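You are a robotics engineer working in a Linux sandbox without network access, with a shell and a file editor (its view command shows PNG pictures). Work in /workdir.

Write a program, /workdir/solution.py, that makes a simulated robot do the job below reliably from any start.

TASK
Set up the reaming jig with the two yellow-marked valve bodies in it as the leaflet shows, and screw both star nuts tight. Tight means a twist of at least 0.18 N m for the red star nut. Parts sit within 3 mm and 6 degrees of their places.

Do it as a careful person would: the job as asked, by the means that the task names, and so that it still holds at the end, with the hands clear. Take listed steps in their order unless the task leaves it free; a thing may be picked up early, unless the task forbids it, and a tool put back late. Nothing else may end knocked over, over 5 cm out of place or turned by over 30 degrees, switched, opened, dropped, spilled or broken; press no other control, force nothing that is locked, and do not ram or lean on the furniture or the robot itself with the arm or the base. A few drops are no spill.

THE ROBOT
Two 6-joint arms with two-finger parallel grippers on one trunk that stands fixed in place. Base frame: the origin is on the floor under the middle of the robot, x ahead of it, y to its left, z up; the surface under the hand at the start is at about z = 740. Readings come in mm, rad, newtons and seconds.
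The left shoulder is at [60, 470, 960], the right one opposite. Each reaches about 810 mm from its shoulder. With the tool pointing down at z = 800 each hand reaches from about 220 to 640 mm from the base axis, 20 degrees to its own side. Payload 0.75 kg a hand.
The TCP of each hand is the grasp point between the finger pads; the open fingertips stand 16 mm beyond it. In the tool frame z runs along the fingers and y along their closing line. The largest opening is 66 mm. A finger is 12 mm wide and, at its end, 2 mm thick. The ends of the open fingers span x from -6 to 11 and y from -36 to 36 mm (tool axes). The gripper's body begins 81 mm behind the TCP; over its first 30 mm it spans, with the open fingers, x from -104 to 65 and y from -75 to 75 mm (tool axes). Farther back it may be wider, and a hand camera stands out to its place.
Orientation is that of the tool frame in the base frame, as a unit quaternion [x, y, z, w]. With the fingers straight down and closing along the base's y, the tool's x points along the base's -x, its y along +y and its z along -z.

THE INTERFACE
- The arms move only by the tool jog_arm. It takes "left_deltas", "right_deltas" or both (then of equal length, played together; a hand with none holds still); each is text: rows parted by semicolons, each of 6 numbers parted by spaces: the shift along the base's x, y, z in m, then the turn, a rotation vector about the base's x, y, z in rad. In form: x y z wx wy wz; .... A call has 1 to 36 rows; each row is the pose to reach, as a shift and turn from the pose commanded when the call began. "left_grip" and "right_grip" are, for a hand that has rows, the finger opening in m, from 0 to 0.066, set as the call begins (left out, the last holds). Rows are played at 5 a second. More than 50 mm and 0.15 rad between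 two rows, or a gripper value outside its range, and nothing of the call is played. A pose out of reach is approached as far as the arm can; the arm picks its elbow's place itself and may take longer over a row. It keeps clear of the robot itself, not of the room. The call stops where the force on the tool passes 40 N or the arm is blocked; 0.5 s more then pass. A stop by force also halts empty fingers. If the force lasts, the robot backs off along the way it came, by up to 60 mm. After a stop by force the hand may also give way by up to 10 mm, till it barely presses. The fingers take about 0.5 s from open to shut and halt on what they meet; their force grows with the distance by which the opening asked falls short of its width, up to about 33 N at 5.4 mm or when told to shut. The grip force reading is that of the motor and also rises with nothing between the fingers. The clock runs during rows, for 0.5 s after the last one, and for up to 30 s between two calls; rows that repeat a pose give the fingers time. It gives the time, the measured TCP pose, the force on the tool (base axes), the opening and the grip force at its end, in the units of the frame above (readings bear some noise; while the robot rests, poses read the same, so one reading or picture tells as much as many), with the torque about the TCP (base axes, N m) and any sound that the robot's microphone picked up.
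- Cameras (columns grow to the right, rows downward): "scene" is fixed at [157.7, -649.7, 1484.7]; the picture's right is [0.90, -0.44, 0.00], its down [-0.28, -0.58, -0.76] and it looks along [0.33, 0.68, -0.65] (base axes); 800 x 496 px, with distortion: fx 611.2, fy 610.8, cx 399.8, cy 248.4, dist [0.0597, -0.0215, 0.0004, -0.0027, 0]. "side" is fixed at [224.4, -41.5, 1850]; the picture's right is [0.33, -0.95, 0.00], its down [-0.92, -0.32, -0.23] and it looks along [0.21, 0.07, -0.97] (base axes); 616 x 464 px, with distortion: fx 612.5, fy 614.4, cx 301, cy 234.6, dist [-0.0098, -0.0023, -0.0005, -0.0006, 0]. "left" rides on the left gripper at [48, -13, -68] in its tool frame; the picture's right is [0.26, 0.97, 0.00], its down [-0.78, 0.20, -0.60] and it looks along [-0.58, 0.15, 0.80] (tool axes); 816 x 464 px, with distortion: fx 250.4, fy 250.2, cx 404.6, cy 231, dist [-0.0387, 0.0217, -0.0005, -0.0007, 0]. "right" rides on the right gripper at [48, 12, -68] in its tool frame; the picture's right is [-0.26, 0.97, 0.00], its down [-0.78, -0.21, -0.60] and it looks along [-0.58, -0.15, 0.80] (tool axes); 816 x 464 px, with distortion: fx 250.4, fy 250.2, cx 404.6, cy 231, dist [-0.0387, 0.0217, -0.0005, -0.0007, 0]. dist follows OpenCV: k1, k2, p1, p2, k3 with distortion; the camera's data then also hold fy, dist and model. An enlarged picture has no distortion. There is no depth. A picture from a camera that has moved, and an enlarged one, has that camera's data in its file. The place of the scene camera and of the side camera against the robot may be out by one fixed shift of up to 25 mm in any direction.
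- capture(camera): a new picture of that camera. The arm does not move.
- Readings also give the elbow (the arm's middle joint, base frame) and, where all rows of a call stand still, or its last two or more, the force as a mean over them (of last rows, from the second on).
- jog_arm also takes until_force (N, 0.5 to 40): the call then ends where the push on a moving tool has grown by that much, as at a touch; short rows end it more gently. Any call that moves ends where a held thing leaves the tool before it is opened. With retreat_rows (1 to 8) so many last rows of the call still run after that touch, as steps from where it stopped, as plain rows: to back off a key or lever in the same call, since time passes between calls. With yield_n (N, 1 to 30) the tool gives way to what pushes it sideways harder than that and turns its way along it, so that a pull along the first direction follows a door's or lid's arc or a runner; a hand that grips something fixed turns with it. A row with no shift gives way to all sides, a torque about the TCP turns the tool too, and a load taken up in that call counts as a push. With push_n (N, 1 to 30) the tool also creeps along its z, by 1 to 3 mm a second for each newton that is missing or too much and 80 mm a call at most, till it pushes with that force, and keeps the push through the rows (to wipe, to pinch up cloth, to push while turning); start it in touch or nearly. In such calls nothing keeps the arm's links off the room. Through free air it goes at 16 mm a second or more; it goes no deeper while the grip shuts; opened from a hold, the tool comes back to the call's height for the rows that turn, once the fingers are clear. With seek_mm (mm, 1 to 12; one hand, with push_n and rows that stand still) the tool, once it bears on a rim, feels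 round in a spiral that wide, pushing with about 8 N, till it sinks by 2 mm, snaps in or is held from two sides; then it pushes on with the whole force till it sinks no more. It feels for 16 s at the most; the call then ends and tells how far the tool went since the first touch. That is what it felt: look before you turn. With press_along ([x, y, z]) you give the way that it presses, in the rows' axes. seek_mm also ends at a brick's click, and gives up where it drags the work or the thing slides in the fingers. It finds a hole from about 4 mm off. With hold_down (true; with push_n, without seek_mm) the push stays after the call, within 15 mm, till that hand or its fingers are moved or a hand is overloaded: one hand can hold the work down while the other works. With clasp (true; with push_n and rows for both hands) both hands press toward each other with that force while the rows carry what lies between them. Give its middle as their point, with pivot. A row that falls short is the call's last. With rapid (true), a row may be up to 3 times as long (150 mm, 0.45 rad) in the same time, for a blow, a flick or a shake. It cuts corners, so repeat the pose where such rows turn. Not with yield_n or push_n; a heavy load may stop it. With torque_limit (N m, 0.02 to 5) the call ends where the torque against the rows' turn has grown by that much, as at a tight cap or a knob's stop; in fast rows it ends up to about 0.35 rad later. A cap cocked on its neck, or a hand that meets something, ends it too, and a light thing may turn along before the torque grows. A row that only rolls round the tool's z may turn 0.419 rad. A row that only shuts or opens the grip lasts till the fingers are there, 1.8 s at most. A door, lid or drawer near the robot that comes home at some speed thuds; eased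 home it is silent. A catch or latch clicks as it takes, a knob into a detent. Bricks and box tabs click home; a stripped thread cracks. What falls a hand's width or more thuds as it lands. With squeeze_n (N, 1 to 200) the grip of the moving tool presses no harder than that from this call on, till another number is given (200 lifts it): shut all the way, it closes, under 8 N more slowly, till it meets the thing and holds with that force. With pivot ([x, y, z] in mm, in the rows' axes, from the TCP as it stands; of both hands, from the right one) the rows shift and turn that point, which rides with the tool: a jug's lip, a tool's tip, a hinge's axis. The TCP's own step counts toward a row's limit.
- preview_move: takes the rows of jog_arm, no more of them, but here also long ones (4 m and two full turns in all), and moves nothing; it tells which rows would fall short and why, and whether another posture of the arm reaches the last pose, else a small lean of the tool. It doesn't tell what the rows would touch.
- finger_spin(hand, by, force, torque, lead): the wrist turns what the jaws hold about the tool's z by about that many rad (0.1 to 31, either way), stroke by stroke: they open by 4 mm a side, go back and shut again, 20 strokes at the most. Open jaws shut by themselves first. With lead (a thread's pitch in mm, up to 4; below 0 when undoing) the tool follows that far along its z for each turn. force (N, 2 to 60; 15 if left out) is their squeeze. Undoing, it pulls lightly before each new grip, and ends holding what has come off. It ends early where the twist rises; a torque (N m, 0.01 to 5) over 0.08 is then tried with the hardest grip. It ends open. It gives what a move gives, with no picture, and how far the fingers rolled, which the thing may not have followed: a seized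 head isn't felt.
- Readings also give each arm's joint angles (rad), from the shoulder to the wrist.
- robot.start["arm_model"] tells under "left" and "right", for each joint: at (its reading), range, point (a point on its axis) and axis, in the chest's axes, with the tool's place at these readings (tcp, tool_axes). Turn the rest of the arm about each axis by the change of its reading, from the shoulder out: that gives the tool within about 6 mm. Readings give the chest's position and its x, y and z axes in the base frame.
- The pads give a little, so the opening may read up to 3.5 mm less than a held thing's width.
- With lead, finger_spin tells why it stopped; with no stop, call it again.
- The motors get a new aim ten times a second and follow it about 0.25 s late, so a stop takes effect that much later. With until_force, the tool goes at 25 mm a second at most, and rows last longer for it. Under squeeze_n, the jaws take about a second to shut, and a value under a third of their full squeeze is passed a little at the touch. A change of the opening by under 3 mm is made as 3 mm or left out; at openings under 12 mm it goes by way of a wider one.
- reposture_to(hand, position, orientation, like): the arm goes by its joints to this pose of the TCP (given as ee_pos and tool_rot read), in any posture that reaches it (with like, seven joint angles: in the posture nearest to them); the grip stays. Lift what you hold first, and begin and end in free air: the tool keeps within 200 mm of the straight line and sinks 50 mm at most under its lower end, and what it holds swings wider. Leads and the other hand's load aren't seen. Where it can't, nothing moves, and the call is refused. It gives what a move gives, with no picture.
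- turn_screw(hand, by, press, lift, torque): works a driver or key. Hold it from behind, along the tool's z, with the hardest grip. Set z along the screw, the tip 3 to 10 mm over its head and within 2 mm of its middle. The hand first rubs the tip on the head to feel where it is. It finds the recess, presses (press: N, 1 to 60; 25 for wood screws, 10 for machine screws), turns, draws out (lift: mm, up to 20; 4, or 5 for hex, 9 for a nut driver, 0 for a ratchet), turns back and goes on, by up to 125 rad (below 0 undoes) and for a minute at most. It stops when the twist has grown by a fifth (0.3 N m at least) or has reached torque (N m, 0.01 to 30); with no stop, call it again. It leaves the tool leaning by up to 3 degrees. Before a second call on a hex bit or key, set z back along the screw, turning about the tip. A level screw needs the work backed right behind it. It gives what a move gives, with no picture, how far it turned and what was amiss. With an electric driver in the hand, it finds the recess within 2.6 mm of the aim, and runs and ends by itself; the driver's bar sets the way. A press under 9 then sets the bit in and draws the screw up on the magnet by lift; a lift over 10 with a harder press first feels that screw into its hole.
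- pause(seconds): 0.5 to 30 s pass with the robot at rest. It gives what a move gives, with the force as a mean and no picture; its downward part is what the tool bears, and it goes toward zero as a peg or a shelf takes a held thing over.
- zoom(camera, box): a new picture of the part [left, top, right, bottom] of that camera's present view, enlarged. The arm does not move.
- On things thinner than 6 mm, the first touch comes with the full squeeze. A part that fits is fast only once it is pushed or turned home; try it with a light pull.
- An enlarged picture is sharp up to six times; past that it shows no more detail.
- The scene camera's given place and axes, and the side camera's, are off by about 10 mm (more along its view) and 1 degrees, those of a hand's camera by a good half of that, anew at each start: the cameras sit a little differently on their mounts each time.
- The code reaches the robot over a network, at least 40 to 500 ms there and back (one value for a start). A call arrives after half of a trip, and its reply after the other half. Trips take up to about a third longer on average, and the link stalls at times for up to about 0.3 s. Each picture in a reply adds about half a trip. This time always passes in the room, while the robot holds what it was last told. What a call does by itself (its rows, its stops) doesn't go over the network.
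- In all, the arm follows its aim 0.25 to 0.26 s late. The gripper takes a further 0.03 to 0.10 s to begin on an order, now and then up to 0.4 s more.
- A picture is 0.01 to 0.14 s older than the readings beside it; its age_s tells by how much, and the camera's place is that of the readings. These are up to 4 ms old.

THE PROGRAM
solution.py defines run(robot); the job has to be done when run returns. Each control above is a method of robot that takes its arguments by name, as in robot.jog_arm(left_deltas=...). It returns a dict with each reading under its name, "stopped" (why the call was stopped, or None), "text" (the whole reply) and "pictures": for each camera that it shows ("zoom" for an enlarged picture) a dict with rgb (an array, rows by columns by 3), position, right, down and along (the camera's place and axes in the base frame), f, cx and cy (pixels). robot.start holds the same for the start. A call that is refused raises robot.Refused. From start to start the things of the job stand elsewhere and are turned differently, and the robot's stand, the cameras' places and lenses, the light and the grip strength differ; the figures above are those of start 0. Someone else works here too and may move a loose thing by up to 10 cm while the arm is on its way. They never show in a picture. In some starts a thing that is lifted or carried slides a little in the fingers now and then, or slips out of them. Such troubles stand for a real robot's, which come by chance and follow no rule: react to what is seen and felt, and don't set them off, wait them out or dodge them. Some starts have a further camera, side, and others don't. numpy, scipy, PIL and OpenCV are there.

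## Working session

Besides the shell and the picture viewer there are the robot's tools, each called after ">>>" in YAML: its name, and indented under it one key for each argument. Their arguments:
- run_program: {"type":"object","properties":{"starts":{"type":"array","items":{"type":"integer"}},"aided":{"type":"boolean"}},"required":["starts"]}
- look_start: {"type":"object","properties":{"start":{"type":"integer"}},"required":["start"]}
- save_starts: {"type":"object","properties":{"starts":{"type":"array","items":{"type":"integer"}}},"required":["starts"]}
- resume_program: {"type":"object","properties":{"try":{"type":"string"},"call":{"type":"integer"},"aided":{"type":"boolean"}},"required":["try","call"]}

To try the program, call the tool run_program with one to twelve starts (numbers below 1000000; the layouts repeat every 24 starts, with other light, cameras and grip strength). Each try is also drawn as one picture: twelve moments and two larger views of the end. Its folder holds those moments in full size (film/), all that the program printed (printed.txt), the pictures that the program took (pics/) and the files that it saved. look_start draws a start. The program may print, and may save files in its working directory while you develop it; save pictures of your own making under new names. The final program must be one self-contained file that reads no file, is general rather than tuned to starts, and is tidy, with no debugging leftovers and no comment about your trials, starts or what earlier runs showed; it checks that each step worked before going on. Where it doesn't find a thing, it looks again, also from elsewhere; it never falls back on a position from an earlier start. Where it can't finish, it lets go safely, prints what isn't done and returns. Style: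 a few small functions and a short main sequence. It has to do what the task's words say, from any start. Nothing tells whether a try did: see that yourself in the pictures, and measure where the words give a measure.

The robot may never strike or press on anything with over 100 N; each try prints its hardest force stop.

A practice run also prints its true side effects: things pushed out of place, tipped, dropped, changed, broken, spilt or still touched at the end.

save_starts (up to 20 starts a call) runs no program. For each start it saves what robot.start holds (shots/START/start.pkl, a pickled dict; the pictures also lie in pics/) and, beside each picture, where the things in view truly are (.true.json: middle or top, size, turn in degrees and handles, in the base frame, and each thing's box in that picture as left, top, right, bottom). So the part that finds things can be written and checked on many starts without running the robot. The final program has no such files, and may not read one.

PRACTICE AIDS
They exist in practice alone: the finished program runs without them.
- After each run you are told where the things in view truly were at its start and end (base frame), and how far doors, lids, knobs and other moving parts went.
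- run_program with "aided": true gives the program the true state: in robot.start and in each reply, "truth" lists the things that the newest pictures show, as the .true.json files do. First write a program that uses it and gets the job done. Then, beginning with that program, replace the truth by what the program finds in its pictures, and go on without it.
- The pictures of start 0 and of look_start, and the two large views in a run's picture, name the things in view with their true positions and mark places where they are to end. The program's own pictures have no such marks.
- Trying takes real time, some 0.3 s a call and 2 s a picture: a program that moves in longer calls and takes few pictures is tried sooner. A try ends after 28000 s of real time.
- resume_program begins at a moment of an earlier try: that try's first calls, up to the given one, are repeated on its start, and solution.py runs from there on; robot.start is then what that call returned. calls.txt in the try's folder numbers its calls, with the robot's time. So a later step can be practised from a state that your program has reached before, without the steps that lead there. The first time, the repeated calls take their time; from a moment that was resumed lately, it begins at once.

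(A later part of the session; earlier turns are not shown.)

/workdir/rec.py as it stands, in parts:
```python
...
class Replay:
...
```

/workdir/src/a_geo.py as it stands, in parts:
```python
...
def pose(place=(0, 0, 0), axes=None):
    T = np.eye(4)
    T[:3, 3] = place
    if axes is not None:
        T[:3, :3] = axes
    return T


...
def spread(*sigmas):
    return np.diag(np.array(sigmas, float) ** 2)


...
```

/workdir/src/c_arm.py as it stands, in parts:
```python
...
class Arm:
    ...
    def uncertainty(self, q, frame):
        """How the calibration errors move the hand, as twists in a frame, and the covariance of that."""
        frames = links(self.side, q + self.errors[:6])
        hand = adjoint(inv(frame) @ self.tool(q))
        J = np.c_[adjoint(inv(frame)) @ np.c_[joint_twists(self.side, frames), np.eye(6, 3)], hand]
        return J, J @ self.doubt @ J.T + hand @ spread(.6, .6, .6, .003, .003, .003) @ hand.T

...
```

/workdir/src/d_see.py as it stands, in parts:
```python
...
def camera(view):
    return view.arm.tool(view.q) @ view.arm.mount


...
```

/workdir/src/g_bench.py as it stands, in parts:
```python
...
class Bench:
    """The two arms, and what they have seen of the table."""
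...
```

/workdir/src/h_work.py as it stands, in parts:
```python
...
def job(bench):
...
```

```bash
cd /workdir; cat src/h_work.py
```

```text
from g_bench import *  #dev


# ---------------------------------------------------------------- taking and putting

# Fingers that are told to shut all the way would shoot a slipping thing off the table.
SQUEEZE = 7.
AIMS = np.r_[np.zeros((2, 3)), ring(1.5, 0, 4), ring(2.8, 0, 6)]


def locate(bench, arm, thing):
    """Looks at a loose thing from close by, and fails if it is not where it was."""
    before = thing.place
    view = bench.look(arm)
    if thing not in bench.things:
        raise Trouble(f'the {thing.kind.name} has gone')
    steady = thing.upright and (thing.kind is PILLAR or thing.place[2, 3] < TABLE + 6)
    place, share = refine(view, thing.kind, thing.place, bench.others(view, thing), 2., lean=.008 if steady else .05)
    log('  locate', before, place, share)  #dev
    dev.snap(view, bench, 'locate', [Thing(thing.kind, place)], thing)  #dev
    if share < .45:
        bench.lose(thing)
        raise Trouble(f'the {thing.kind.name} does not show')
    thing.place, thing.doubt = thing.kind.turned(place, before), norm(apply(inv(camera(view)), thing.middle))
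    moved = untwist(inv(before) @ thing.place)
    if norm(moved[:3]) > 10 or norm(moved[3:]) > 12 * DEG:
        raise Trouble(f'the {thing.kind.name} lies otherwise')


def take(bench, move):
    arm, thing, width, tool = move.arm, move.source.thing, move.width, move.take
    approach = inv(thing.place) @ tool
    hover = apply(thing.place, thing.kind.corners)[:, 2].max() + 14 - apply(tool, PAD)[2]
    outlook, points, wide = raised(tool, hover) @ pose((0, 0, -15)), bench.points(), min(66., width + 30)
    while room(arm, raised(outlook, -8), wide, points) < 5 and outlook[2, 3] < 1000:
        outlook = raised(outlook, 10)
    bench.travel(arm, outlook, wide)
    locate(bench, arm, thing)
    tool = thing.place @ approach
    if room(arm, tool, width + TAKING_PLAY, bench.points(thing)) < -1:
        raise Trouble(f'something is in the way of the {thing.kind.name}')
    arm.slide(raised(tool, hover - 5), opening=width + TAKING_PLAY)
    arm.settle(raised(tool, hover - 5), 2., 4.)
    if norm(arm.miss(tool)[:2]) > 5:
        raise Trouble('the hand does not come to its place')
    arm.slide(raised(tool, 1))
    arm.settle(tool, 1.2, 1.2, tries=3)
    arm.grip(width - SQUEEZE)
    log('  gripped', arm.gap, width, arm.miss(tool))  #dev
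    if arm.empty() or arm.gap > width + 3:
        arm.grip(width + TAKING_PLAY)
        arm.slide(raised(tool, hover))
        bench.lose(thing)
        raise Trouble(f'the {thing.kind.name} is not between the fingers')
    bench.things.remove(thing)
    arm.held, arm.grasp = thing, inv(arm.tool()) @ tool @ inv(move.grasp)
    arm.grasp[1, 3] = inv(move.grasp)[1, 3]
    arm.slide(raised(tool, move.source.rise))


def best_fit(view, kind, T, prior, moves, others):
    """Fits a thing from its expected pose and, if that does not convince, from other starts."""
    def fitted(start, reaches):
        share, fit = fit_thing(view, kind, T, prior, reaches, others, start)
        moved = untwist(inv(T) @ fit)
        return share - .02 * math.sqrt(moved @ inv(prior) @ moved), fit
    fits = [fitted(T, (3, 2)), fitted(T, (7, 4, 2))]
    if max(score for score, _ in fits) < .72:
        fits += [fitted(T @ move, (10, 5, 2)) for move in moves]
    return max(fits, key=lambda fit: fit[0])


def check_grasp(view):
    """Sees how the thing lies in the fingers."""
    arm = view.arm
    pads = inv(arm.grasp) @ pose(PAD)
    prior = adjoint(pads) @ spread(2.5, .7, 2.5, .02, .06, .03) @ adjoint(pads).T
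    slips = [pads @ twist([x, 0, z, 0, pitch, 0]) @ inv(pads) for x, z, pitch in product((-4, 0, 4), (-4, 0, 4), (-.15, 0, .15))]
    share, T = best_fit(view, arm.held.kind, inv(arm.mount) @ arm.grasp, prior, slips, in_view(view, []))
    d = untwist(pose(-PAD) @ arm.mount @ T @ inv(arm.grasp) @ pose(PAD)); log('  in hand', share, d[:3], np.degrees(d[3:]), arm.gap)  #dev
    if share < .35:
        raise Trouble(f'the {arm.held.kind.name} does not show in the fingers')
    arm.grasp = arm.mount @ T


def lower(arm, place, entry):
    """Lowers the held thing in light steps till it sinks no more. Gives how far above its place it stays."""
    tool, foot = place @ inv(arm.grasp), apply(arm.grasp, (0, 0, arm.held.kind.corners[:, 2].min()))
    stalls = 0
    trace = []  #dev
    for _ in range(30):
        miss = arm.miss(tool, foot)
        height, inside = -miss[2], -miss[2] < entry - 2.5
        trace.append(miss)  #dev
        if height < 0 or stalls > (1 if not entry else 4 if inside else 2):
            break
        if height > entry + 4.5 or (entry and height > entry + 1 and norm(miss[:2]) > .9 and not stalls):
            level = max(min(entry + 3, height), height - 7)
        else:
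            level = max(height - (6 if height < entry - 6 and not stalls else 3.2 + stalls / 2), -3)
        shift = (ring(1.2, 0, 3)[stalls % 3] * (stalls > 0) - miss * (.6, .6, 0)) * inside
        arm.slide(pose(shift) @ raised(tool, level), touching=level < entry + 1 or stalls > 0)
        stalls = stalls + 1 if level < height - 2 and height + arm.miss(tool, foot)[2] < .6 else 0
    log('  lower', *trace)  #dev
    return height


def let_go(bench, arm):
    """Opens the fingers where the thing stands, and lifts them off it."""
    thing, tool = arm.held, arm.tool()
    thing.place = tool @ arm.grasp
    bench.things.append(thing)
    arm.held = None
    arm.grip(arm.gap + 2 + PUTTING_PLAY)
    top = apply(thing.place, thing.kind.corners)[:, 2].max()
    arm.slide(raised(tool, top + 16 - apply(tool, PAD)[2]))
    return thing


def put(bench, arm, place, tool, entry):
    """Carries the held thing to a place and lets it in, aiming anew where it stays on a rim."""
    kind, blocked = arm.held.kind, 0
    place = kind.turned(place, tool @ arm.grasp, kind.choice)
    bench.travel(arm, raised(place @ inv(arm.grasp), entry + 14))
    for offset in AIMS:
        view = bench.look(arm)
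        check_grasp(view)
        dev.snap(view, bench, 'above')  #dev
        seen = view.jig @ inv(bench.jig.place) @ place if view.jig is not None and entry else place
        if not entry and kind.shape.distance(apply(inv(place), bench.points())) < 5:
            raise Trouble('the place is not free')
        height = lower(arm, pose(offset) @ seen, entry)
        if height < max(entry - 2.8, 3):
            return
        arm.slide(raised(place @ inv(arm.grasp), max(entry, height) + 8), touching=True)
        blocked += height > entry + 6
        if blocked > 1:
            break
    raise Trouble(f'the {kind.name} does not go in')


def seen_in_seat(bench, arm, thing):
    """Looks at a thing in the jig. Gives the share of its edges found, its pose, and the pose that it should have."""
    kind, view = thing.kind, bench.look(arm)
    eye = camera(view) if view.jig is None else bench.jig.place @ inv(view.jig) @ camera(view)
    place = kind.turned(raised(bench.jig.place @ thing.seat, -thing.sunk), thing.place, kind.choice)
    middle = adjoint(pose(kind.middle))
    prior = middle @ spread(3, 3, 4, *[1.5 / kind.radius] * 3) @ middle.T
    moves = [inv(place) @ thing.place] + [pose((x, y, min(kind.entry, 7))) for x, y in product((-3, 0, 3), repeat=2)]
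    share, T = best_fit(view, kind, inv(eye) @ place, prior, moves, bench.others(view, thing))
    log('  seat', share, apply(inv(place) @ eye @ T, kind.middle) - kind.middle, np.degrees(tilt(place, eye @ T)))  #dev
    dev.snap(view, bench, 'seat', [Thing(kind, camera(view) @ T)], thing)  #dev
    return share, eye @ T, place


def check_seat(bench, arm, thing):
    """Looks, twice if need be, whether a thing sits in its seat; if not, it counts as loose where it is."""
    for rise in (0, 25):
        if rise:
            arm.slide(raised(arm.tool(), rise) @ pose((12, 0, 0)))
        share, seen, place = seen_in_seat(bench, arm, thing)
        off = apply(seen, thing.kind.middle) - apply(place, thing.kind.middle)
        sight = apply(place, thing.kind.middle) - apply(arm.tool(), arm.mount[:3, 3])
        # Nothing can sit lower than its seat: that much of the offset is an error of distance.
        off -= min(off[2], 0) * sight / sight[2]
        if share > .45 and norm(off) < 3 and tilt(seen, place) < 5.5 * DEG:
            thing.place = place
            return
    thing.place, thing.seat = seen, None
    if share < .55:
        bench.lose(thing)
    raise Trouble(f'the {thing.kind.name} is not in its seat')


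# ---------------------------------------------------------------- the star nuts

STEP, TWIST, WIDE = 10 * DEG, .33, 46.


def stroke_range(arm, place, grasp, points):
    """The longest stretch of yaws over which a hand can go round a nut's axis, from its clockwise end."""
    tools = [place @ spin(0, 0, k * STEP) @ grasp for k in range(36)]
    qs = [arm.solve(tool) for tool in tools]
    fine = [arm.allows(q, -.1) and np.abs(q - last).max() < .45 and arm.aloft(tool) and room(arm, tool, WIDE, points, 8) > 6
            for tool, q, last in zip(tools, qs, np.roll(qs, 1, 0))]
    length, first = max(((fine * 2 + [False]).index(False, k) - k, k) for k in range(36))
    return first * STEP, (first + min(length - 1, 22)) * STEP


def plan_strokes(bench, nut):
    """The arm, the grasp and the stretch of yaws that suit a nut best."""
    place, points, plans = bench.jig.place @ nut.seat, bench.points(nut), []
    points = points[norm(points[:, :2] - place[:2, 3], axis=1) < 280]
    for arm, grasp in product(bench.arms, grasps(NUT)[0][:17]):
        low, high = stroke_range(arm, raised(place, -THREAD), grasp, points)
        plans.append(((high - low) * grasp[2, 2] ** 2, arm, grasp, low, high))
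    merit, *plan = max(plans, key=lambda plan: plan[0])
    if merit <= 0:
        raise Trouble('no hand can turn the star nut')
    return plan


def swing(arm, place, grasp, start, end, sink=0.):
    """Takes the hand round a nut's axis."""
    shares = np.linspace(0, 1, math.ceil(abs(end - start) / .12) + 1)
    arm.follow([arm.solve(raised(place, -sink * t) @ spin(0, 0, start + t * (end - start)) @ grasp) for t in shares], touching=True)


def stroke(arm, nut, place, grasp, start, end, feel):
    """Grips a nut and turns it clockwise, feeling for the twist near the end of its way. Gives the last twist."""
    tool = raised(place, -min(nut.sunk, THREAD)) @ spin(0, 0, start) @ grasp
    arm.slide(tool)
    arm.settle(tool, 1., 1., tries=3)
    arm.grip(0)
    if not 28 < arm.gap < 37:
        raise Trouble('the star nut is not between the fingers')
    yaw, felt = start, 0.
    while yaw > end + .01 and felt < TWIST:
        by = min(yaw - end, 1.5 * STEP if feel and nut.sunk > THREAD - 1 else 2 * PI)
        swing(arm, raised(place, -min(nut.sunk, THREAD) - 1.5), grasp, yaw, yaw - by, PITCH * by / (2 * PI))
        yaw, nut.sunk = yaw - by, nut.sunk + PITCH * by / (2 * PI)
        felt = -arm.tool()[:3, 2] @ arm.reply[arm.name + '_wrist_torque']
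    log('  stroke', nut.sunk, inv(place) @ arm.tool() @ inv(grasp), felt, arm.gap)  #dev
    arm.grip(WIDE)
    swing(arm, raised(place, -min(nut.sunk, THREAD)), grasp, yaw, start)
    return felt


def screw(bench, nut, tight):
    """Screws a nut down to its washer, or on until the twist shows twice that it is tight."""
    recover(bench)
    arm, grasp, low, high = plan_strokes(bench, nut)
    log('NOTE screw', arm.name, np.degrees(tilt(grasp, DOWN)), np.degrees(high - low), nut.sunk)  #dev
    bench.travel(arm, raised(bench.jig.place @ nut.seat, 22) @ spin(0, 0, high) @ grasp, WIDE)
    view = bench.look(arm)
    place = (bench.jig.place if view.jig is None else view.jig) @ nut.seat
    depth, stops = THREAD + (3 if tight else -.2), 0
    while nut.sunk < depth - .01 and stops < 2:
        end = max(low, high - (depth - nut.sunk) / PITCH * 2 * PI)
        stops = stops + 1 if stroke(arm, nut, place, grasp, high, end, tight) > TWIST else 0
    log('NOTE sunk', nut.sunk, stops)  #dev
    arm.slide(raised(arm.tool(), 24))
    share, seen, place = seen_in_seat(bench, arm, nut)
    nut.place, high = place, seen[2, 3] - place[2, 3]
    if share > .4 and high > 3:
        nut.sunk = max(0., nut.sunk - high)
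        raise Trouble('the star nut has not come down')
    if share < .4 or (tight and stops < 2):
        raise Trouble('the star nut is not tight')


# ---------------------------------------------------------------- the job

def resting_places(bench, kind, points, tipped=False):
    """Free poses in which a thing can be put down for a change of grasp, each with its depth of entry."""
    found = [(hole, kind.entry) for hole in bench.holes(kind) if kind is PILLAR]
    free = (bench.bare > 0).astype(np.uint8)
    free[tuple(((points[:, :2] - bench.cells[0, 0, :2]) / 10).round().astype(int).clip(0, np.array(free.shape) - 1).T)] = 0
    space = 10 * cv2.distanceTransform(free, cv2.DIST_L2, 5) - min(kind.radius, 40)
    cost = norm(bench.cells - (340, 0, TABLE), axis=2) + 3 * np.maximum(50 - space, 0) + 1e4 * (space < 12)
    for number in range(7):
        spot = bench.cells[np.unravel_index(cost.argmin(), cost.shape)]
        cost += 1e4 * (norm(bench.cells - spot, axis=2) < 80)
        near = points[norm(points - spot, axis=1) < kind.radius + 100]
        for rest in kind.rests[:3 if tipped and number < 4 else 1]:
            for yaw in np.arange(0, (kind.period if rest[2, 2] > .9 else 2 * PI) - .01, PI / 4) if rest[2, 2] < .9 or kind.period else [0]:
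                place = flat(*spot, yaw) @ rest
                if rest[2, 2] > -.9 and kind.shape.distance(apply(inv(place), near)) > 8:
                    found.append((place, 0.))
    return found


def obstacles(bench, without=None, after=None):
    """Points on what stands in the way now, or once the steps up to a kind are done."""
    kinds = STEPS[:STEPS.index(after) + 1] if after else []
    return np.concatenate([bench.points(without)] + [apply(bench.jig.place @ seat, kind.shape.skin()) for kind in kinds for seat in kind.seats])


def source(bench, thing, after=None):
    entry = thing.kind.entry * (thing.middle[2] > TABLE + PLATE + 10)
    return Station(bench, thing.kind, thing.place, obstacles(bench, thing, after), entry, thing=thing)


def open_seats(bench, kind):
    return [seat for seat in kind.seats if not any(thing.seat is seat for thing in bench.built(kind))]


def plan(bench, things, seats, early=False):
    """For each seat, the first move on the best way of one of the things to it. Early, they go to a resting place first."""
    kind, sources = things[0].kind, [source(bench, thing) for thing in things]
    points = obstacles(bench, things[0] if len(things) == 1 else None, STEPS[STEPS.index(kind) - 1] if early and kind is not VEE else None)
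    places = resting_places(bench, kind, points, kind is PILLAR or not all(thing.upright for thing in things))
    for seat in seats:
        target = Station(bench, kind, bench.jig.place @ seat, points, kind.entry, PUTTING_PLAY, seat)
        if seat is seats[0] or kind is PILLAR:
            stops = [Station(bench, kind, place, points, entry) for place, entry in places if norm(place - target.place) > 1]
        move = route(sources, stops, target, not early)
        if move:
            yield move, seat


def set_down(bench, arm):
    """Puts the held thing on a free place, upright if the grasp allows."""
    kind, points = arm.held.kind, bench.points()
    places = [(place @ spin(0, 0, 2 * PI * k / kind.turns), entry)
              for place, entry in resting_places(bench, kind, points, True) for k in range(kind.turns)]
    tools = np.array([place for place, _ in places]).reshape(-1, 4, 4) @ inv(arm.grasp)
    costs = strain(arm, tools, 28) + bench.grudge(arm, tools) + [10 * (place[2, 2] < .9) for place, _ in places]
    for k in np.argsort(costs)[:np.count_nonzero(costs < np.inf)]:
        if room(arm, tools[k], arm.gap + PUTTING_PLAY, points) > 4:
            bench.failures.append((arm, tools[k]))
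            put(bench, arm, places[k][0], tools[k], places[k][1])
            bench.failures.pop()
            return let_go(bench, arm)
    raise Trouble(f'no place for the {kind.name}')


def recover(bench):
    """After a failed move: frees the hands, and finds what has fallen."""
    for arm in bench.arms:
        if arm.held and arm.empty():
            arm.held.place = arm.tool() @ arm.grasp
            log('NOTE lost', arm.held.place)  #dev
            bench.lose(arm.held)
            arm.held = None
        if arm.held:
            set_down(bench, arm)
    if bench.fallen:
        bench.search(bench.fallen)


def accept_seated(bench, kind):
    """Counts as built in what has come to sit in a seat by itself."""
    for thing, seat in product(bench.loose(kind), open_seats(bench, kind)):
        if thing.upright and norm(thing.middle - apply(bench.jig.place @ seat, kind.middle)) < 7:
            with suppress(Trouble):
                arm = bench.look_at(thing.middle, 0, 35 * DEG, 140).arm
                thing.seat = seat
                check_seat(bench, arm, thing)


def carry(bench, move):
    """Takes a thing from one station to another."""
    thing, arm, tool = move.source.thing, move.arm, move.take
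    log('MOVE', thing.kind.name, thing.place, 'relay' if move.target.seat is None else move.target.seat[:2, 3], move.target.place, arm.name, move.width, move.cost, move.take, move.put)  #dev
    bench.last = thing.middle
    try:
        take(bench, move)
        tool = move.put
        put(bench, arm, move.target.place, tool, move.target.entry)
    except Trouble:
        bench.failures += [(arm, tool)] * (not arm.empty())
        raise
    let_go(bench, arm)
    if move.target.seat is not None:
        thing.seat = move.target.seat
        check_seat(bench, arm, thing)


def move_aside(bench, things):
    """Takes the first of these things that can be moved to a resting place."""
    for thing in things:
        for move, _ in plan(bench, [thing], open_seats(bench, thing.kind)[:1], early=True):
            carry(bench, move)
            return True
    return False


def fetch_early(bench, kind):
    """Brings out from behind the jig what could hardly be reached over it after this step."""
    def barred(thing):
        return source(bench, thing, thing.kind).ease() > 4 and source(bench, thing, kind).ease() > source(bench, thing).ease() + 1

    recover(bench)
    for _ in range(4):
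        near = [thing for thing in bench.loose() if thing.kind in STEPS and thing.kind is not PILLAR
                and norm(thing.middle - bench.jig.middle) < 260 and barred(thing)]
        if not move_aside(bench, sorted(near, key=lambda thing: source(bench, thing).ease())):
            return


def build(bench, kind):
    """Brings one more thing of a kind into the jig; the hardest seat comes first."""
    dev.save(bench)  #dev
    recover(bench)
    bench.search(kind)
    accept_seated(bench, kind)
    seats = open_seats(bench, kind)
    things = sorted(bench.loose(kind), key=lambda thing: thing.doubt)[:len(seats)]
    things = [thing for thing in things if bench.on_jig(thing.middle)][:1] or things
    if seats and not things:
        raise Trouble(f'no {kind.name} was found')
    for _ in range(4 if seats else 0):
        move, seat = max(plan(bench, things, seats), key=lambda planned: planned[0].cost, default=(None, None))
        if not move:
            near = [other for other in bench.loose() if other.kind in STEPS[2:] and 1 < norm(other.middle - things[0].middle) < 150]
            move_aside(bench, sorted(near, key=lambda other: norm(other.middle - things[0].middle)))
            break
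        carry(bench, move)
        if move.target.seat is not None:
            return
        things, seats = [move.source.thing], [seat]
    if seats:
        raise Trouble(f'no way to bring a {kind.name} to its seat')


def insist(tries, step, *arguments):
    """Repeats a step till it works."""
    for left in reversed(range(tries)):
        try:
            return step(*arguments)
        except Trouble as trouble:
            log('TROUBLE', trouble)  #dev
            if not left:
                raise


def withdraw(bench):
    """Sets down what the hands hold and takes them clear."""
    with suppress(Trouble):
        insist(3, recover, bench)
    for arm in bench.arms if bench.jig else ():
        with suppress(Trouble):
            insist(3, bench.travel_alone, arm, arm.parking)


def job(bench):
    bench.survey()
    for kind in STEPS:
        with suppress(Trouble):
            insist(4, fetch_early, bench, kind)
        while open_seats(bench, kind):
            insist(7, build, bench, kind)
    # One nut screwed home alone would tip the bridge, so both are run down before either is tightened.
    first, second = bench.built(NUT)
    for nut, tight in ((first, False), (second, True), (first, True)):
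        dev.save(bench)  #dev
        insist(3, screw, bench, nut, tight)


def run(robot):
    bench = Bench(robot)
    try:
        job(bench)
    except Trouble as trouble:
        missing = [kind.name for kind in STEPS if len(bench.built(kind)) < len(kind.seats)]
        print(f'Not done: {trouble}. Still to go in: {", ".join(missing) or "nothing"}; the star nuts are not both tight.')
    withdraw(bench)
```

```bash
cd /workdir; cat dev_solution.py devrun.py devlog.py rec.py lg.py ed.py rp.py; ls; df -h /workdir | tail -1
```

```text
import sys; sys.path[:0]=['/workdir','/workdir/src']
from devrun import *
def run(robot):
    robot,bench=begin(robot)
    try:
        if bench is None: bench=Bench(robot)
        else: bench.survey=lambda:None
        try: job(bench); log('NOTE DONE')
        except Trouble as e: log('NOTE FAILED',e)
        withdraw(bench); log('NOTE end')
    except End: log('NOTE LIMIT')
    except Exception: log(traceback.format_exc()[-500:])
import sys,os,pickle,copyreg,traceback,json; sys.path[:0]=['/workdir','/workdir/src']
from h_work import *
from rec import Recorder,End
import b_models
KINDS={k.name:k for k in vars(b_models).values() if isinstance(k,Kind)}
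def kind_of(n): return KINDS[n]
copyreg.pickle(Kind,lambda k:(kind_of,(k.name,)))
def snap(view,bench,tag,extra=(),without=None):
    im=view.rgb[:,:,::-1].copy(); J=getattr(view,'jig',None)
    ts=[(Thing(JIG,bench.jig.place if J is None else J),(0,255,255))]+[(t,(255,0,255)) for t in [*bench.things,*bench.carried(view),*extra] if t is not without]
    al=in_view(view,[t for t,_ in ts])
    for k,(t,c) in enumerate(ts):
        T=al[k+1][1]; P,_=view.visible(t.kind.shape,T,al[:k+1]+al[k+2:])
        for u in view.pixels(apply(T,P)): cv2.circle(im,(int(u[0]*16),int(u[1]*16)),5,c,-1,cv2.LINE_AA,4)
    cv2.imwrite('s%04d_%s.jpg'%(dev.robot.n,tag),im[::-1,::-1],[1,92])
dev.snap=snap
def save(bench):
    bench.__dict__.pop('survey',None)
    rs=[a.robot for a in bench.arms]
    for a in bench.arms: a.robot=None
    pickle.dump(bench,open('b%04d.pkl'%dev.robot.n,'wb'))
    for a,r in zip(bench.arms,rs): a.robot=r
dev.save=save
def loadb(path,robot=None):
    b=pickle.load(open(path,'rb'))
    for a,o in zip(b.arms,b.arms[::-1]):
        a.robot=robot; a.partner=o
        if not hasattr(a,'adrift'): a.adrift=True; a.slack=a.slack*0
    b.arms=tuple(b.arms)
    for t in b.things:
        if not hasattr(t,'sunk'): t.sunk=0.
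        if t.seat is not None: t.seat=min(t.kind.seats,key=lambda s:norm(s-t.seat))
    return b
def begin(robot):
    robot=dev.robot=Recorder(robot); dev.f=open('log.txt','w')
    if robot.start['t']>0:
        run,n,*m=open('/workdir/resume.txt').read().split(); robot.n=int((m or [n])[0])
        b=loadb('/workdir/runs/%s/b%04d.pkl'%(run,int(n)),robot)
        for a in b.arms if m else (): a.read(robot.start); a.aim=a.q-a.give(a.q)[0]; a.adrift=True
        return robot,b
    return robot,None
dev.nuts=lambda: [(t['centre'],t['yaw']) for t in dev.robot.truth or [] if 'nut' in t['name']]

def truth(kind,place):
    ts=[t for t in dev.robot.truth or [] if kind.name.split()[-1] in t['name']] if dev.robot and place is not None else []
    return min(((t['centre'],t['yaw']) for t in ts),key=lambda c:norm(c[0]-apply(place,kind.middle)),default='')
dev.truth=truth
import numpy as np,time
class dev: guesses=[]; f=None; robot=None; quiet=False; snap=save=lambda *a:None
def log(*a):
    def fmt(x):
        if isinstance(x,np.ndarray):
            if x.shape==(4,4): return '<%.1f %.1f %.1f y%.1f t%.1f>'%(*x[:3,3],np.degrees(np.arctan2(x[1,0],x[0,0])),np.degrees(np.arccos(min(1,abs(x[2,2])))))
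            return '['+' '.join('%.1f'%v for v in x.ravel())+']'
        return '%.2f'%x if isinstance(x,float) else str(x)
    if dev.quiet: return
    r=dev.robot; print(('%4d %5.0f'%(r.n,r.t) if r else ''),*map(fmt,a),file=dev.f,flush=True)
import pickle,cv2,time,numpy as np
def pack(r):
    r=dict(r)
    if 'pictures' in r: r['pictures']={k:{**p,'rgb':cv2.imencode('.png',p['rgb'],[cv2.IMWRITE_PNG_COMPRESSION,1])[1]} for k,p in r['pictures'].items()}
    return r
def unpack(r):
    r=dict(r)
    if 'pictures' in r: r['pictures']={k:{**p,'rgb':cv2.imdecode(p['rgb'],1)} for k,p in r['pictures'].items()}
    return r
class Recorder:
    def __init__(s,robot):
        s.robot=robot; s.start=robot.start; s.Refused=robot.Refused; s.f=open('rec.pkl','wb'); s.n=0; s.limit=1500; s.t=0; s.truth=None
        pickle.dump(('start',{},pack(robot.start)),s.f)
    def __getattr__(s,name):
        def call(**k):
            if s.n>s.limit: raise End()
            r=getattr(s.robot,name)(**k); s.n+=1; s.t=r.get('t',s.t); s.truth=r.get('truth',s.truth); pickle.dump((name,k,pack(r)),s.f); s.f.flush(); return r
        return call
def load(run):
    import glob
    f=open(glob.glob(f'/workdir/runs/{run}/rec.pkl')[0],'rb'); out=[]
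    try:
        while True: out.append(pickle.load(f))
    except EOFError: return out
class End(BaseException): pass
class Replay:
    class Refused(Exception): pass
    def __init__(s,run): s.log=load(run); s.start=unpack(s.log[0][2]); s.n=0; s.t=0; s.truth=None
    def __getattr__(s,name):
        def call(**k):
            if s.n+1>=len(s.log): raise End()
            if s.log[s.n+1][0]!=name:
                if name!='capture': return unpack(next(l[2] for l in s.log[s.n::-1] if 't' in l[2]))
                while s.log[s.n+1][0]!=name: s.n+=1
            s.n+=1; r=unpack(s.log[s.n][2]); s.t=r.get('t',s.t); s.truth=r.get('truth',s.truth); return r
        return call
import sys,glob,re
# lg.py run [from [to]] : compact log; only moves with something odd unless a range is given
run=sys.argv[1]; a=int(sys.argv[2]) if len(sys.argv)>2 else 0; b=int(sys.argv[3]) if len(sys.argv)>3 else 1e9; full=len(sys.argv)>2
for d in sorted(glob.glob('/workdir/runs/%s*'%run)):
    lines=['']; 
    for l in open(d+'/log.txt'):
        w=l.split()
        if not w: continue
        if not w[0].isdigit(): lines[-1]+=' !'+l.strip()[:150]; continue
        n=int(w[0])
        if not a<=n<=b or len(w)<3: continue
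        k=w[2]; r=' '.join(w[3:])
        if k=='MOVE':
            m=re.search(r'(relay|\[.*?\]) <.*?> (left|right) (\d+) (\S+) .* t(\S+)>$',r); lines.append('%d %s %s %s%s c%s t%s:'%(n,{'vee':'vee','washer':'wash'}.get(w[3],w[4][:4]),m[1].replace('.0',''),m[2][0],m[3],m[4][:-1],m[5][:-2]))
        elif k=='in': v=re.findall(r'-?[\d.]+',r); lines[-1]+=' H%s(%s,%s,p%s)'%(v[0].lstrip('0'),v[1],v[3],v[5])
        elif k=='lower': v=re.findall(r'\[(.*?)\]',r); lines[-1]+=' L%d[%s]'%(len(v),v[-1])
        elif k=='seat': lines[-1]+=' S'+r[1:]
        elif k=='NOTE' and w[3]=='screw': lines.append('%d screw %s t%s r%s'%(n,w[4][0],w[5][:-3],w[6][:-3]))
        elif k=='NOTE' and w[3] in('sunk','DONE','end'): lines[-1]+=' '+r+(' %ss'%w[1] if w[3]=='end' else '')
        elif k in('TROUBLE','gone','NOTE'): lines[-1]+=' !%d %s'%(n,r.replace('the ','')[:60] if k!='gone' else 'gone '+r[:9])
        elif k not in('cal','settle','new','locate','gripped','direct','jig','left','right','stroke'): lines[-1]+=' !'+l.strip()[:200]
    print('==',d.split('/')[-1],len(lines)-1,'moves')
    for l in lines:
        if l and (full or '!' in l or l.count(' L')>1 or l.count(' S')>1 or 'screw' in l): print(l)
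def sub(f,a,b):
    f='/workdir/src/'+f; s=open(f).read(); assert s.count(a)==1,(f,a,s.count(a)); open(f,'w').write(s.replace(a,b))
# replay helpers
from devrun import *
from rec import Replay,End,unpack,load
import h_work,d_see,g_bench,glob
np.set_printoptions(precision=2,suppress=True,linewidth=170)
_c={}
def at(run,n):
    r=_c.get(run) or Replay(run); _c[run]=r; r.n=n; dev.robot=r; dev.save=lambda b:None; dev.snap=lambda *a:None
    b=loadb('runs/%s/b%04d.pkl'%(run,n),r); b.survey=lambda:None
    return b
def draw(view,shape,T,h=60,others=(),size=320):
    c=view.pixels(apply(T,np.concatenate(shape.corners).mean(0))); k=size/2/h
    M=np.array([[-k,0,size/2+k*c[0]],[0,-k,size/2+k*c[1]]]); im=cv2.warpAffine(view.rgb[:,:,::-1].copy(),M,(size,size),flags=cv2.INTER_CUBIC)
    for u in view.pixels(apply(T,view.visible(shape,T,others)[0])): cv2.circle(im,tuple((M@[*u,1]*16).astype(int)),14,(255,0,255),-1,cv2.LINE_AA,4)
    return im
__pycache__
aims.py
b8.pkl
cal_all.pkl
calls.py
col1.py
crop.py
dev.py
dev_solution.py
devlog.py
devrun.py
dims.py
dims2.py
ed.py
ex1.py
fing0.py
fing1.py
fits_029_start1.pkl
fits_029_start4.pkl
fric.py
fric2.py
fric3.py
fric4.py
fric5.py
hull.py
hull12.pkl
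hull5.pkl
kin.py
layouts.pkl
layouts.py
lg.py
m.py
meas1.py
meas2.py
meas3.py
meas4.py
meas5.py
mm.py
mont.py
mont2.py
mounts.pkl
pics
rec.py
resume.txt
rp.py
runs
shots
solution.py
src
src_015
src_022
start0
sv
t1.py
t10.py
t11.py
t12.py
t13.py
t14.py
t15.py
t16.py
t17.py
t18.py
t19.py
t2.py
t20.py
t21.py
t22.py
t23.py
t24.py
t25.py
t26.py
t27.py
t28.py
t3.py
t4.py
t5.py
t6.py
t7.py
t8.py
t9.py
t_arm.py
t_bench.py
t_plan.py
t_see.py
tl.py
view
vis.py
/dev/vda        252G  5.2G   76G   7% /
```

```bash
cd /workdir; python lg.py 030_start2 150 270 | cut -c1-220 | head -90
```

```text
== 030_start2 7 moves
 L20[-2.9 1.0 -1.8] S.97 [0.6 0.3 -1.0] 2.06
168 vee [-50 -17] l30 c3.1 t16: H.87(-0.1,-0.0,p0.7) L7[-1.5 0.4 0.5] S.93 [-0.4 -0.4 -0.7] 2.68
188 wash relay r24 c10.1 t41: !193 washer does not show
193 pill relay l12 c3.6 t23: H.90(-0.8,0.8,p-2.0) L6[-0.8 1.8 -0.6]
213 pill [132 10] r12 c0.3 t16: H.89(-0.6,0.5,p-0.2) L9[-0.0 -0.7 1.2] S.86 [0.5 -0.1 -0.6] 0.08
238 pill [-132 10] l12 c0.1 t8: H.86(0.5,-0.8,p-0.5) L10[-1.0 1.4 0.1] S.96 [0.1 -0.7 -0.8] 0.23
262 wash relay l24 c6.9 t30: !266 washer has gone
266 body relay r27 c3.7 t0:
```

```bash
cd /workdir; awk '$1>=160 && $1<=195 || $1>=258' runs/030_start2/log.txt | grep -v settle | cut -c1-200 | head -70; ls runs/030_start2 | grep -v '^s0' | tr '\n' ' '
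```

```text
 165   301   lower [-0.0 -1.6 -19.6] [1.2 -1.7 -11.5] [0.5 -1.3 -9.3] [0.3 0.1 -9.1] [-0.5 1.2 -5.9] [-1.5 1.0 -3.8] [-1.5 1.2 -3.9] [-1.6 1.1 -3.8] [-1.6 1.2 -3.9] [-1.9 1.7 -4.3] [-2.5 1.3 -3.2] [-2
 168   305    cal 0.87 [-0.1 0.2 -0.1] [0.1 0.2 -0.1] 1.22
 168   305   new washer <626.8 110.7 740.2 y-0.0 t0.1> 222.00 ['valve body']
 168   305   seat 0.97 [0.6 0.3 -1.0] 2.06
 168   305 MOVE vee block <639.7 177.0 739.2 y51.4 t0.5> [-50.0 -17.0] <505.2 112.2 753.0 y-90.4 t0.0> left 30 3.15 <639.2 177.3 771.9 y141.4 t16.5> <504.8 112.2 785.7 y179.6 t16.0>
 172   316    cal 0.79 [0.5 -0.3 -0.3] [0.3 -0.1 0.1] 5.91
 172   316   locate <639.7 177.0 739.2 y51.4 t0.5> <639.6 177.5 738.8 y51.4 t0.8> 0.93
 175   321   gripped 29.40 30 [1.7 -0.4 2.3]
 179   329    cal 0.79 [-0.5 -0.0 -0.4] [0.0 -0.0 -0.0] 1.10
 179   329   in hand 0.87 [-0.1 0.2 -0.0] [0.4 0.7 0.4] 29.40
 185   337   lower [0.3 -1.5 -19.7] [-0.1 0.2 -12.6] [0.2 -0.3 -10.0] [1.1 -1.0 -5.8] [-0.7 -0.2 -3.8] [-1.0 0.3 -1.6] [-1.5 0.4 0.5]
 188   341    cal 0.79 [-0.3 -0.2 -0.3] [0.0 0.0 -0.1] 0.89
 188   341   seat 0.93 [-0.4 -0.4 -0.7] 2.68
 188   341 MOVE washer <619.2 -47.3 739.8 y0.0 t0.1> relay <330.0 -30.0 740.0 y0.0 t0.0> right 24 10.16 <614.4 -57.9 755.5 y60.0 t41.2> <330.0 -41.1 755.1 y90.0 t41.0>
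 193   367    cal 0.51 [-3.2 1.2 -2.5] [0.6 -0.3 -0.4] 16.01
 193   367   locate <619.2 -47.3 739.8 y0.0 t0.1> <619.8 -47.5 740.9 y-0.0 t0.0> 0.24
 193   367 TROUBLE the washer does not show
 193   367 MOVE guide pillar <547.3 374.1 760.5 y82.5 t1.1> relay <340.0 -90.0 754.0 y0.0 t0.0> left 12 3.68 <547.2 375.0 832.5 y135.2 t22.0> <339.3 -88.2 826.0 y112.5 t23.0>
 259   506   lower [1.3 -0.8 -27.9] [1.2 0.1 -19.7] [-0.9 -0.5 -16.6] [-0.6 -0.6 -16.2] [-1.0 -0.6 -13.3] [-0.4 0.2 -11.7] [0.3 -0.3 -8.4] [-0.1 -0.2 -5.8] [0.3 0.1 -0.0] [-1.0 1.4 0.1]
 262   510    cal 0.84 [0.1 0.0 -0.2] [-0.1 -0.1 0.1] 2.13
 262   510   new washer <618.7 -48.0 738.5 y0.0 t0.0> 440.48 []
 262   510   seat 0.96 [0.1 -0.7 -0.8] 0.23
 262   510 MOVE washer <626.8 110.7 740.2 y-0.0 t0.1> relay <400.0 180.0 740.0 y0.0 t0.0> left 24 6.97 <625.0 113.7 760.3 y119.9 t29.9> <396.6 179.1 760.1 y-165.0 t30.0>
 266   524    cal 0.94 [0.2 0.1 -0.3] [0.0 0.0 0.1] 0.59
 266   524   new valve body <653.1 105.8 739.4 y170.1 t0.5> 201.58 ['washer']
 266   524 TROUBLE the washer has gone
 266   524 MOVE valve body <484.7 -273.2 739.3 y11.0 t0.2> relay <348.0 -82.0 739.2 y-45.0 t0.0> right 27 3.72 <486.0 -269.9 792.8 y-108.9 t0.2> <351.2 -81.2 792.7 y-165.0 t0.0>
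 271   545    cal 0.73 [0.3 0.1 0.5] [0.1 0.0 -0.0] 0.85
 271   545   locate <484.7 -273.2 739.3 y11.0 t0.2> <485.1 -272.1 740.4 y11.0 t0.2> 0.92
 274   550   gripped 27.60 27 [0.0 0.4 -0.6]
 278   557    cal 0.88 [2.9 1.1 -1.3] [-0.1 -0.1 -0.3] 11.50
 278   557   in hand 0.84 [-0.1 0.2 0.1] [0.3 -0.9 0.1] 27.60
 282   563   lower [-0.3 0.8 -12.6] [3.0 1.9 -4.1] [0.7 -0.4 -2.7] [-0.3 -1.3 -2.4] [-0.6 -1.5 -2.4]
 284   567 MOVE valve body <348.5 -80.5 741.6 y-45.1 t0.2> [-50.0 10.0] <532.2 112.0 773.0 y-90.4 t0.0> left 27 1.12 <347.1 -79.3 797.1 y134.9 t22.9> <532.2 114.0 828.5 y89.6 t23.0>
 291   590    cal 0.93 [-0.5 -0.0 -0.2] [-0.1 0.0 0.0] 0.51
 291   590   locate <348.5 -80.5 741.6 y-45.1 t0.2> <349.5 -81.8 741.7 y-44.9 t0.0> 0.47
 297   600   gripped 27.60 27 [1.1 0.1 0.3]
 301   608    cal 0.76 [-0.2 -0.3 0.1] [-0.1 0.3 0.1] 3.64
 301   608   in hand 0.79 [0.7 -0.2 0.4] [-0.1 -1.3 -0.2] 27.60
 311   621   lower [1.0 -0.9 -19.9] [1.5 -1.2 -10.5] [0.4 -0.4 -9.4] [0.7 -0.5 -5.5] [0.3 -0.4 -2.3] [-0.2 0.0 -0.7] [-0.4 0.4 -0.5] [-0.7 0.8 -0.5] [-1.2 1.5 -0.7] [-1.2 1.9 -0.8] [-1.1 1.7 -1.0]
 314   624    cal 0.87 [0.4 0.1 0.0] [-0.1 0.2 -0.0] 3.08
 314   624   seat 0.91 [-0.1 0.7 0.9] 0.31
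 314   624 MOVE valve body <653.1 105.8 739.4 y170.1 t0.5> relay <342.0 288.0 739.2 y45.0 t0.0> left 27 7.04 <647.3 114.2 790.7 y-54.8 t36.6> <352.6 288.0 790.4 y180.0 t37.0>
 318   638    cal 0.87 [0.6 -0.1 0.1] [0.1 -0.1 0.0] 1.02
 318   638   locate <653.1 105.8 739.4 y170.1 t0.5> <653.3 106.5 740.4 y170.6 t0.1> 0.92
 321   643   gripped 26.80 27 [-0.1 1.1 -1.0]
 325   653   in hand 0.94 [0.3 -0.1 0.1] [-0.1 0.0 0.1] 26.80
 330   660   lower [2.0 -1.3 -13.6] [-0.1 -0.0 -6.3] [-0.7 -0.1 -3.1] [-0.1 -0.2 -1.4] [-0.2 -0.1 -1.4] [-0.1 -0.1 -1.4]
 332   664 MOVE valve body <342.1 288.0 740.6 y45.2 t0.1> [50.0 10.0] <531.5 12.0 773.0 y-90.4 t0.0> left 27 1.56 <347.0 279.8 792.7 y120.1 t30.1> <522.4 14.5 825.2 y-15.4 t30.0>
 336   670    cal 0.86 [-0.6 0.4 -0.4] [-0.1 -0.0 0.1] 0.74
 336   670   locate <342.1 288.0 740.6 y45.2 t0.1> <341.1 287.4 741.1 y45.6 t0.4> 0.90
 339   676   gripped 26.80 27 [0.4 -1.1 -0.9]
 343   685    cal 0.86 [-0.2 0.5 -0.4] [-0.0 0.2 0.0] 2.53
 343   685   in hand 0.95 [-0.1 -0.2 -0.2] [-0.1 0.2 -0.1] 26.80
 356   702   lower [1.1 -1.9 -18.9] [0.9 -2.9 -9.3] [-1.1 0.4 -9.8] [-0.0 -0.8 -8.4] [0.8 0.3 -3.7] [-0.2 3.3 -3.1] [-0.7 1.8 -1.4] [-2.6 1.8 -1.2] [-2.8 2.1 -0.5] [-2.6 2.3 -0.5] [-2.1 2.1 -0.5] [-2.
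 359   705    cal 0.88 [0.5 0.4 0.1] [0.1 0.1 -0.0] 2.00
 359   705   seat 0.95 [0.8 0.7 0.7] 0.27
 359   705 MOVE bridge plate <405.6 -24.0 740.5 y104.6 t0.3> [0.0 10.0] <531.8 62.0 824.0 y-90.4 t0.0> left 40 1.66 <405.2 -22.2 760.5 y104.7 t22.8> <531.8 64.0 844.0 y89.6 t23.0>
 363   718    cal 0.94 [-0.6 0.2 -0.5] [-0.1 0.1 0.0] 1.66
 363   718   locate <405.6 -24.0 740.5 y104.6 t0.3> <406.0 -24.0 739.5 y104.3 t0.5> 0.84
 366   724   gripped 39.70 40 [-0.6 0.8 -0.0]
 370   731    cal 1.00 [0.1 0.3 -0.1] [0.0 -0.0 0.0] 0.22
 370   731   in hand 0.80 [-1.2 -0.1 -0.4] [1.0 -0.6 -0.5] 39.70
 379   744   lower [0.8 -0.1 -46.7] [-1.3 -0.9 -39.9] [-0.8 0.2 -38.6] [-0.2 0.7 -37.4] [0.3 -2.4 -30.0] [0.9 -1.3 -25.0] [0.8 -1.6 -16.1] [0.5 -1.0 -10.0] [0.3 -1.0 -4.1] [0.2 -0.7 0.1]
 382   748    cal 0.88 [0.4 0.6 1.4] [0.2 0.2 0.0] 8.98
 382   748   seat 0.90 [0.4 0.1 0.3] 1.19
 382   748 MOVE guide bush <385.7 -213.5 739.9 y0.0 t0.0> relay <370.0 -30.0 740.0 y0.0 t0.0> right 30 2.94 <388.4 -211.4 768.9 y-142.5 t0.0> <371.7 -27.1 769.0 y-120.0 t0.0>
 387   768    cal 0.79 [1.5 1.4 0.3] [0.2 -0.1 -0.2] 4.67
 387   768   locate <385.7 -213.5 739.9 y0.0 t0.0> <385.8 -212.4 739.9 y-0.0 t0.0> 0.79
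 390   774   gripped 28.70 30 [0.2 -0.3 -0.8]
b0037.pkl b0059.pkl b0079.pkl b0083.pkl b0110.pkl b0134.pkl b0168.pkl b0193.pkl b0238.pkl b0266.pkl b0314.pkl b0359.pkl b0382.pkl b0430.pkl b0452.pkl b0500.pkl calls.txt film film.png log.txt pics printed.txt rec.pkl solution.py 
```

```bash
cd /workdir; cat t24.py; ls runs | tail -22 | tr '\n' ' '; cat > t29.py <<'E'
# collect calibration measurements of a whole run
import sys
from rp import *
run=sys.argv[1]; r=Replay(run); dev.robot=r; dev.save=lambda b:None; dev.snap=lambda *a:None; dev.quiet=True
out=[]; orig=d_see.calibrate
def cal(view,jig,shape,others,reaches=(8,4,2),start=None):
    arm=view.arm; expected=inv(camera(view))@jig
    J,prior=arm.uncertainty(view.q,jig)
    res=orig(view,jig,shape,others,reaches,start)
    best=None
    big=spread(8,8,8,.03,.03,.03)
    e=inv(camera(view))@jig
    for st in [None]+[e@pose(p) for p in np.r_[np.eye(3)*6,-np.eye(3)*6]]:
        T,share,post=view.fit(shape,e,big,(8,4,2),others,start=st)
        if best is None or share>best[1]+.02: best=T,share,post
        if best[1]>.75: break
    if best[1]>.6: out.append(dict(n=r.n,side=arm.side,q=view.q,mount=arm.mount,T=best[0],share=best[1],post=best[2],jig=jig,w=arm.held.kind.weight if arm.held else 0,expected=expected,edge=arm.edge.copy()))
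    return res
g_bench.calibrate=cal
try: job(Bench(r))
except (End,Trouble,Exception) as e: print('ended',r.n,repr(e)[:80])
pickle.dump(out,open('cal_%s.pkl'%run,'wb')); print(len(out))
E
export OMP_NUM_THREADS=1; (time python t29.py 030_start1) 2>&1 | tail -5 & (time python t29.py 030_start2) 2>&1 | tail -5; wait
```

```text
# collect the fits of locate / in-hand / seat / sights from replays
from rp import *
data=[]; dev.quiet=True
def keep(tag,view,kind,T,others):
    v=View.__new__(View); v.__dict__={k:x for k,x in view.__dict__.items() if k in('rgb','size','focal','centre','dist')}
    data.append((tag,run,dev.robot.n,v,kind,T,[(s.faces,P) for s,P in others if norm(P[:3,3])<400],camera(view)))
def snap(view,bench,tag,extra=(),without=None):
    if tag in('locate','seat'): keep(tag,view,extra[0].kind,inv(camera(view))@extra[0].place,bench.others(view,without))
    if tag=='above': keep(tag,view,view.arm.held.kind,inv(view.arm.mount)@view.arm.grasp,in_view(view,[]))
run=sys.argv[1]
b=at(run,32); dev.snap=snap
try: job(b)
except (End,Trouble) as e: print(repr(e))
pickle.dump(data,open('fits_%s.pkl'%run,'wb')); print(len(data))
023_start58 023_start59 023_start61 023_start62 023_start63 023_start64 024_start65 024_start66 024_start67 024_start68 024_start69 024_start70 024_start71 025_start1 025_start4 026_start1 027_start1 028_start1 029_start1 029_start4 030_start1 030_start2 77

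real	1m59.849s
user	1m57.468s
sys	0m0.821s
65

real	2m1.776s
user	1m58.818s
sys	0m0.421s
```

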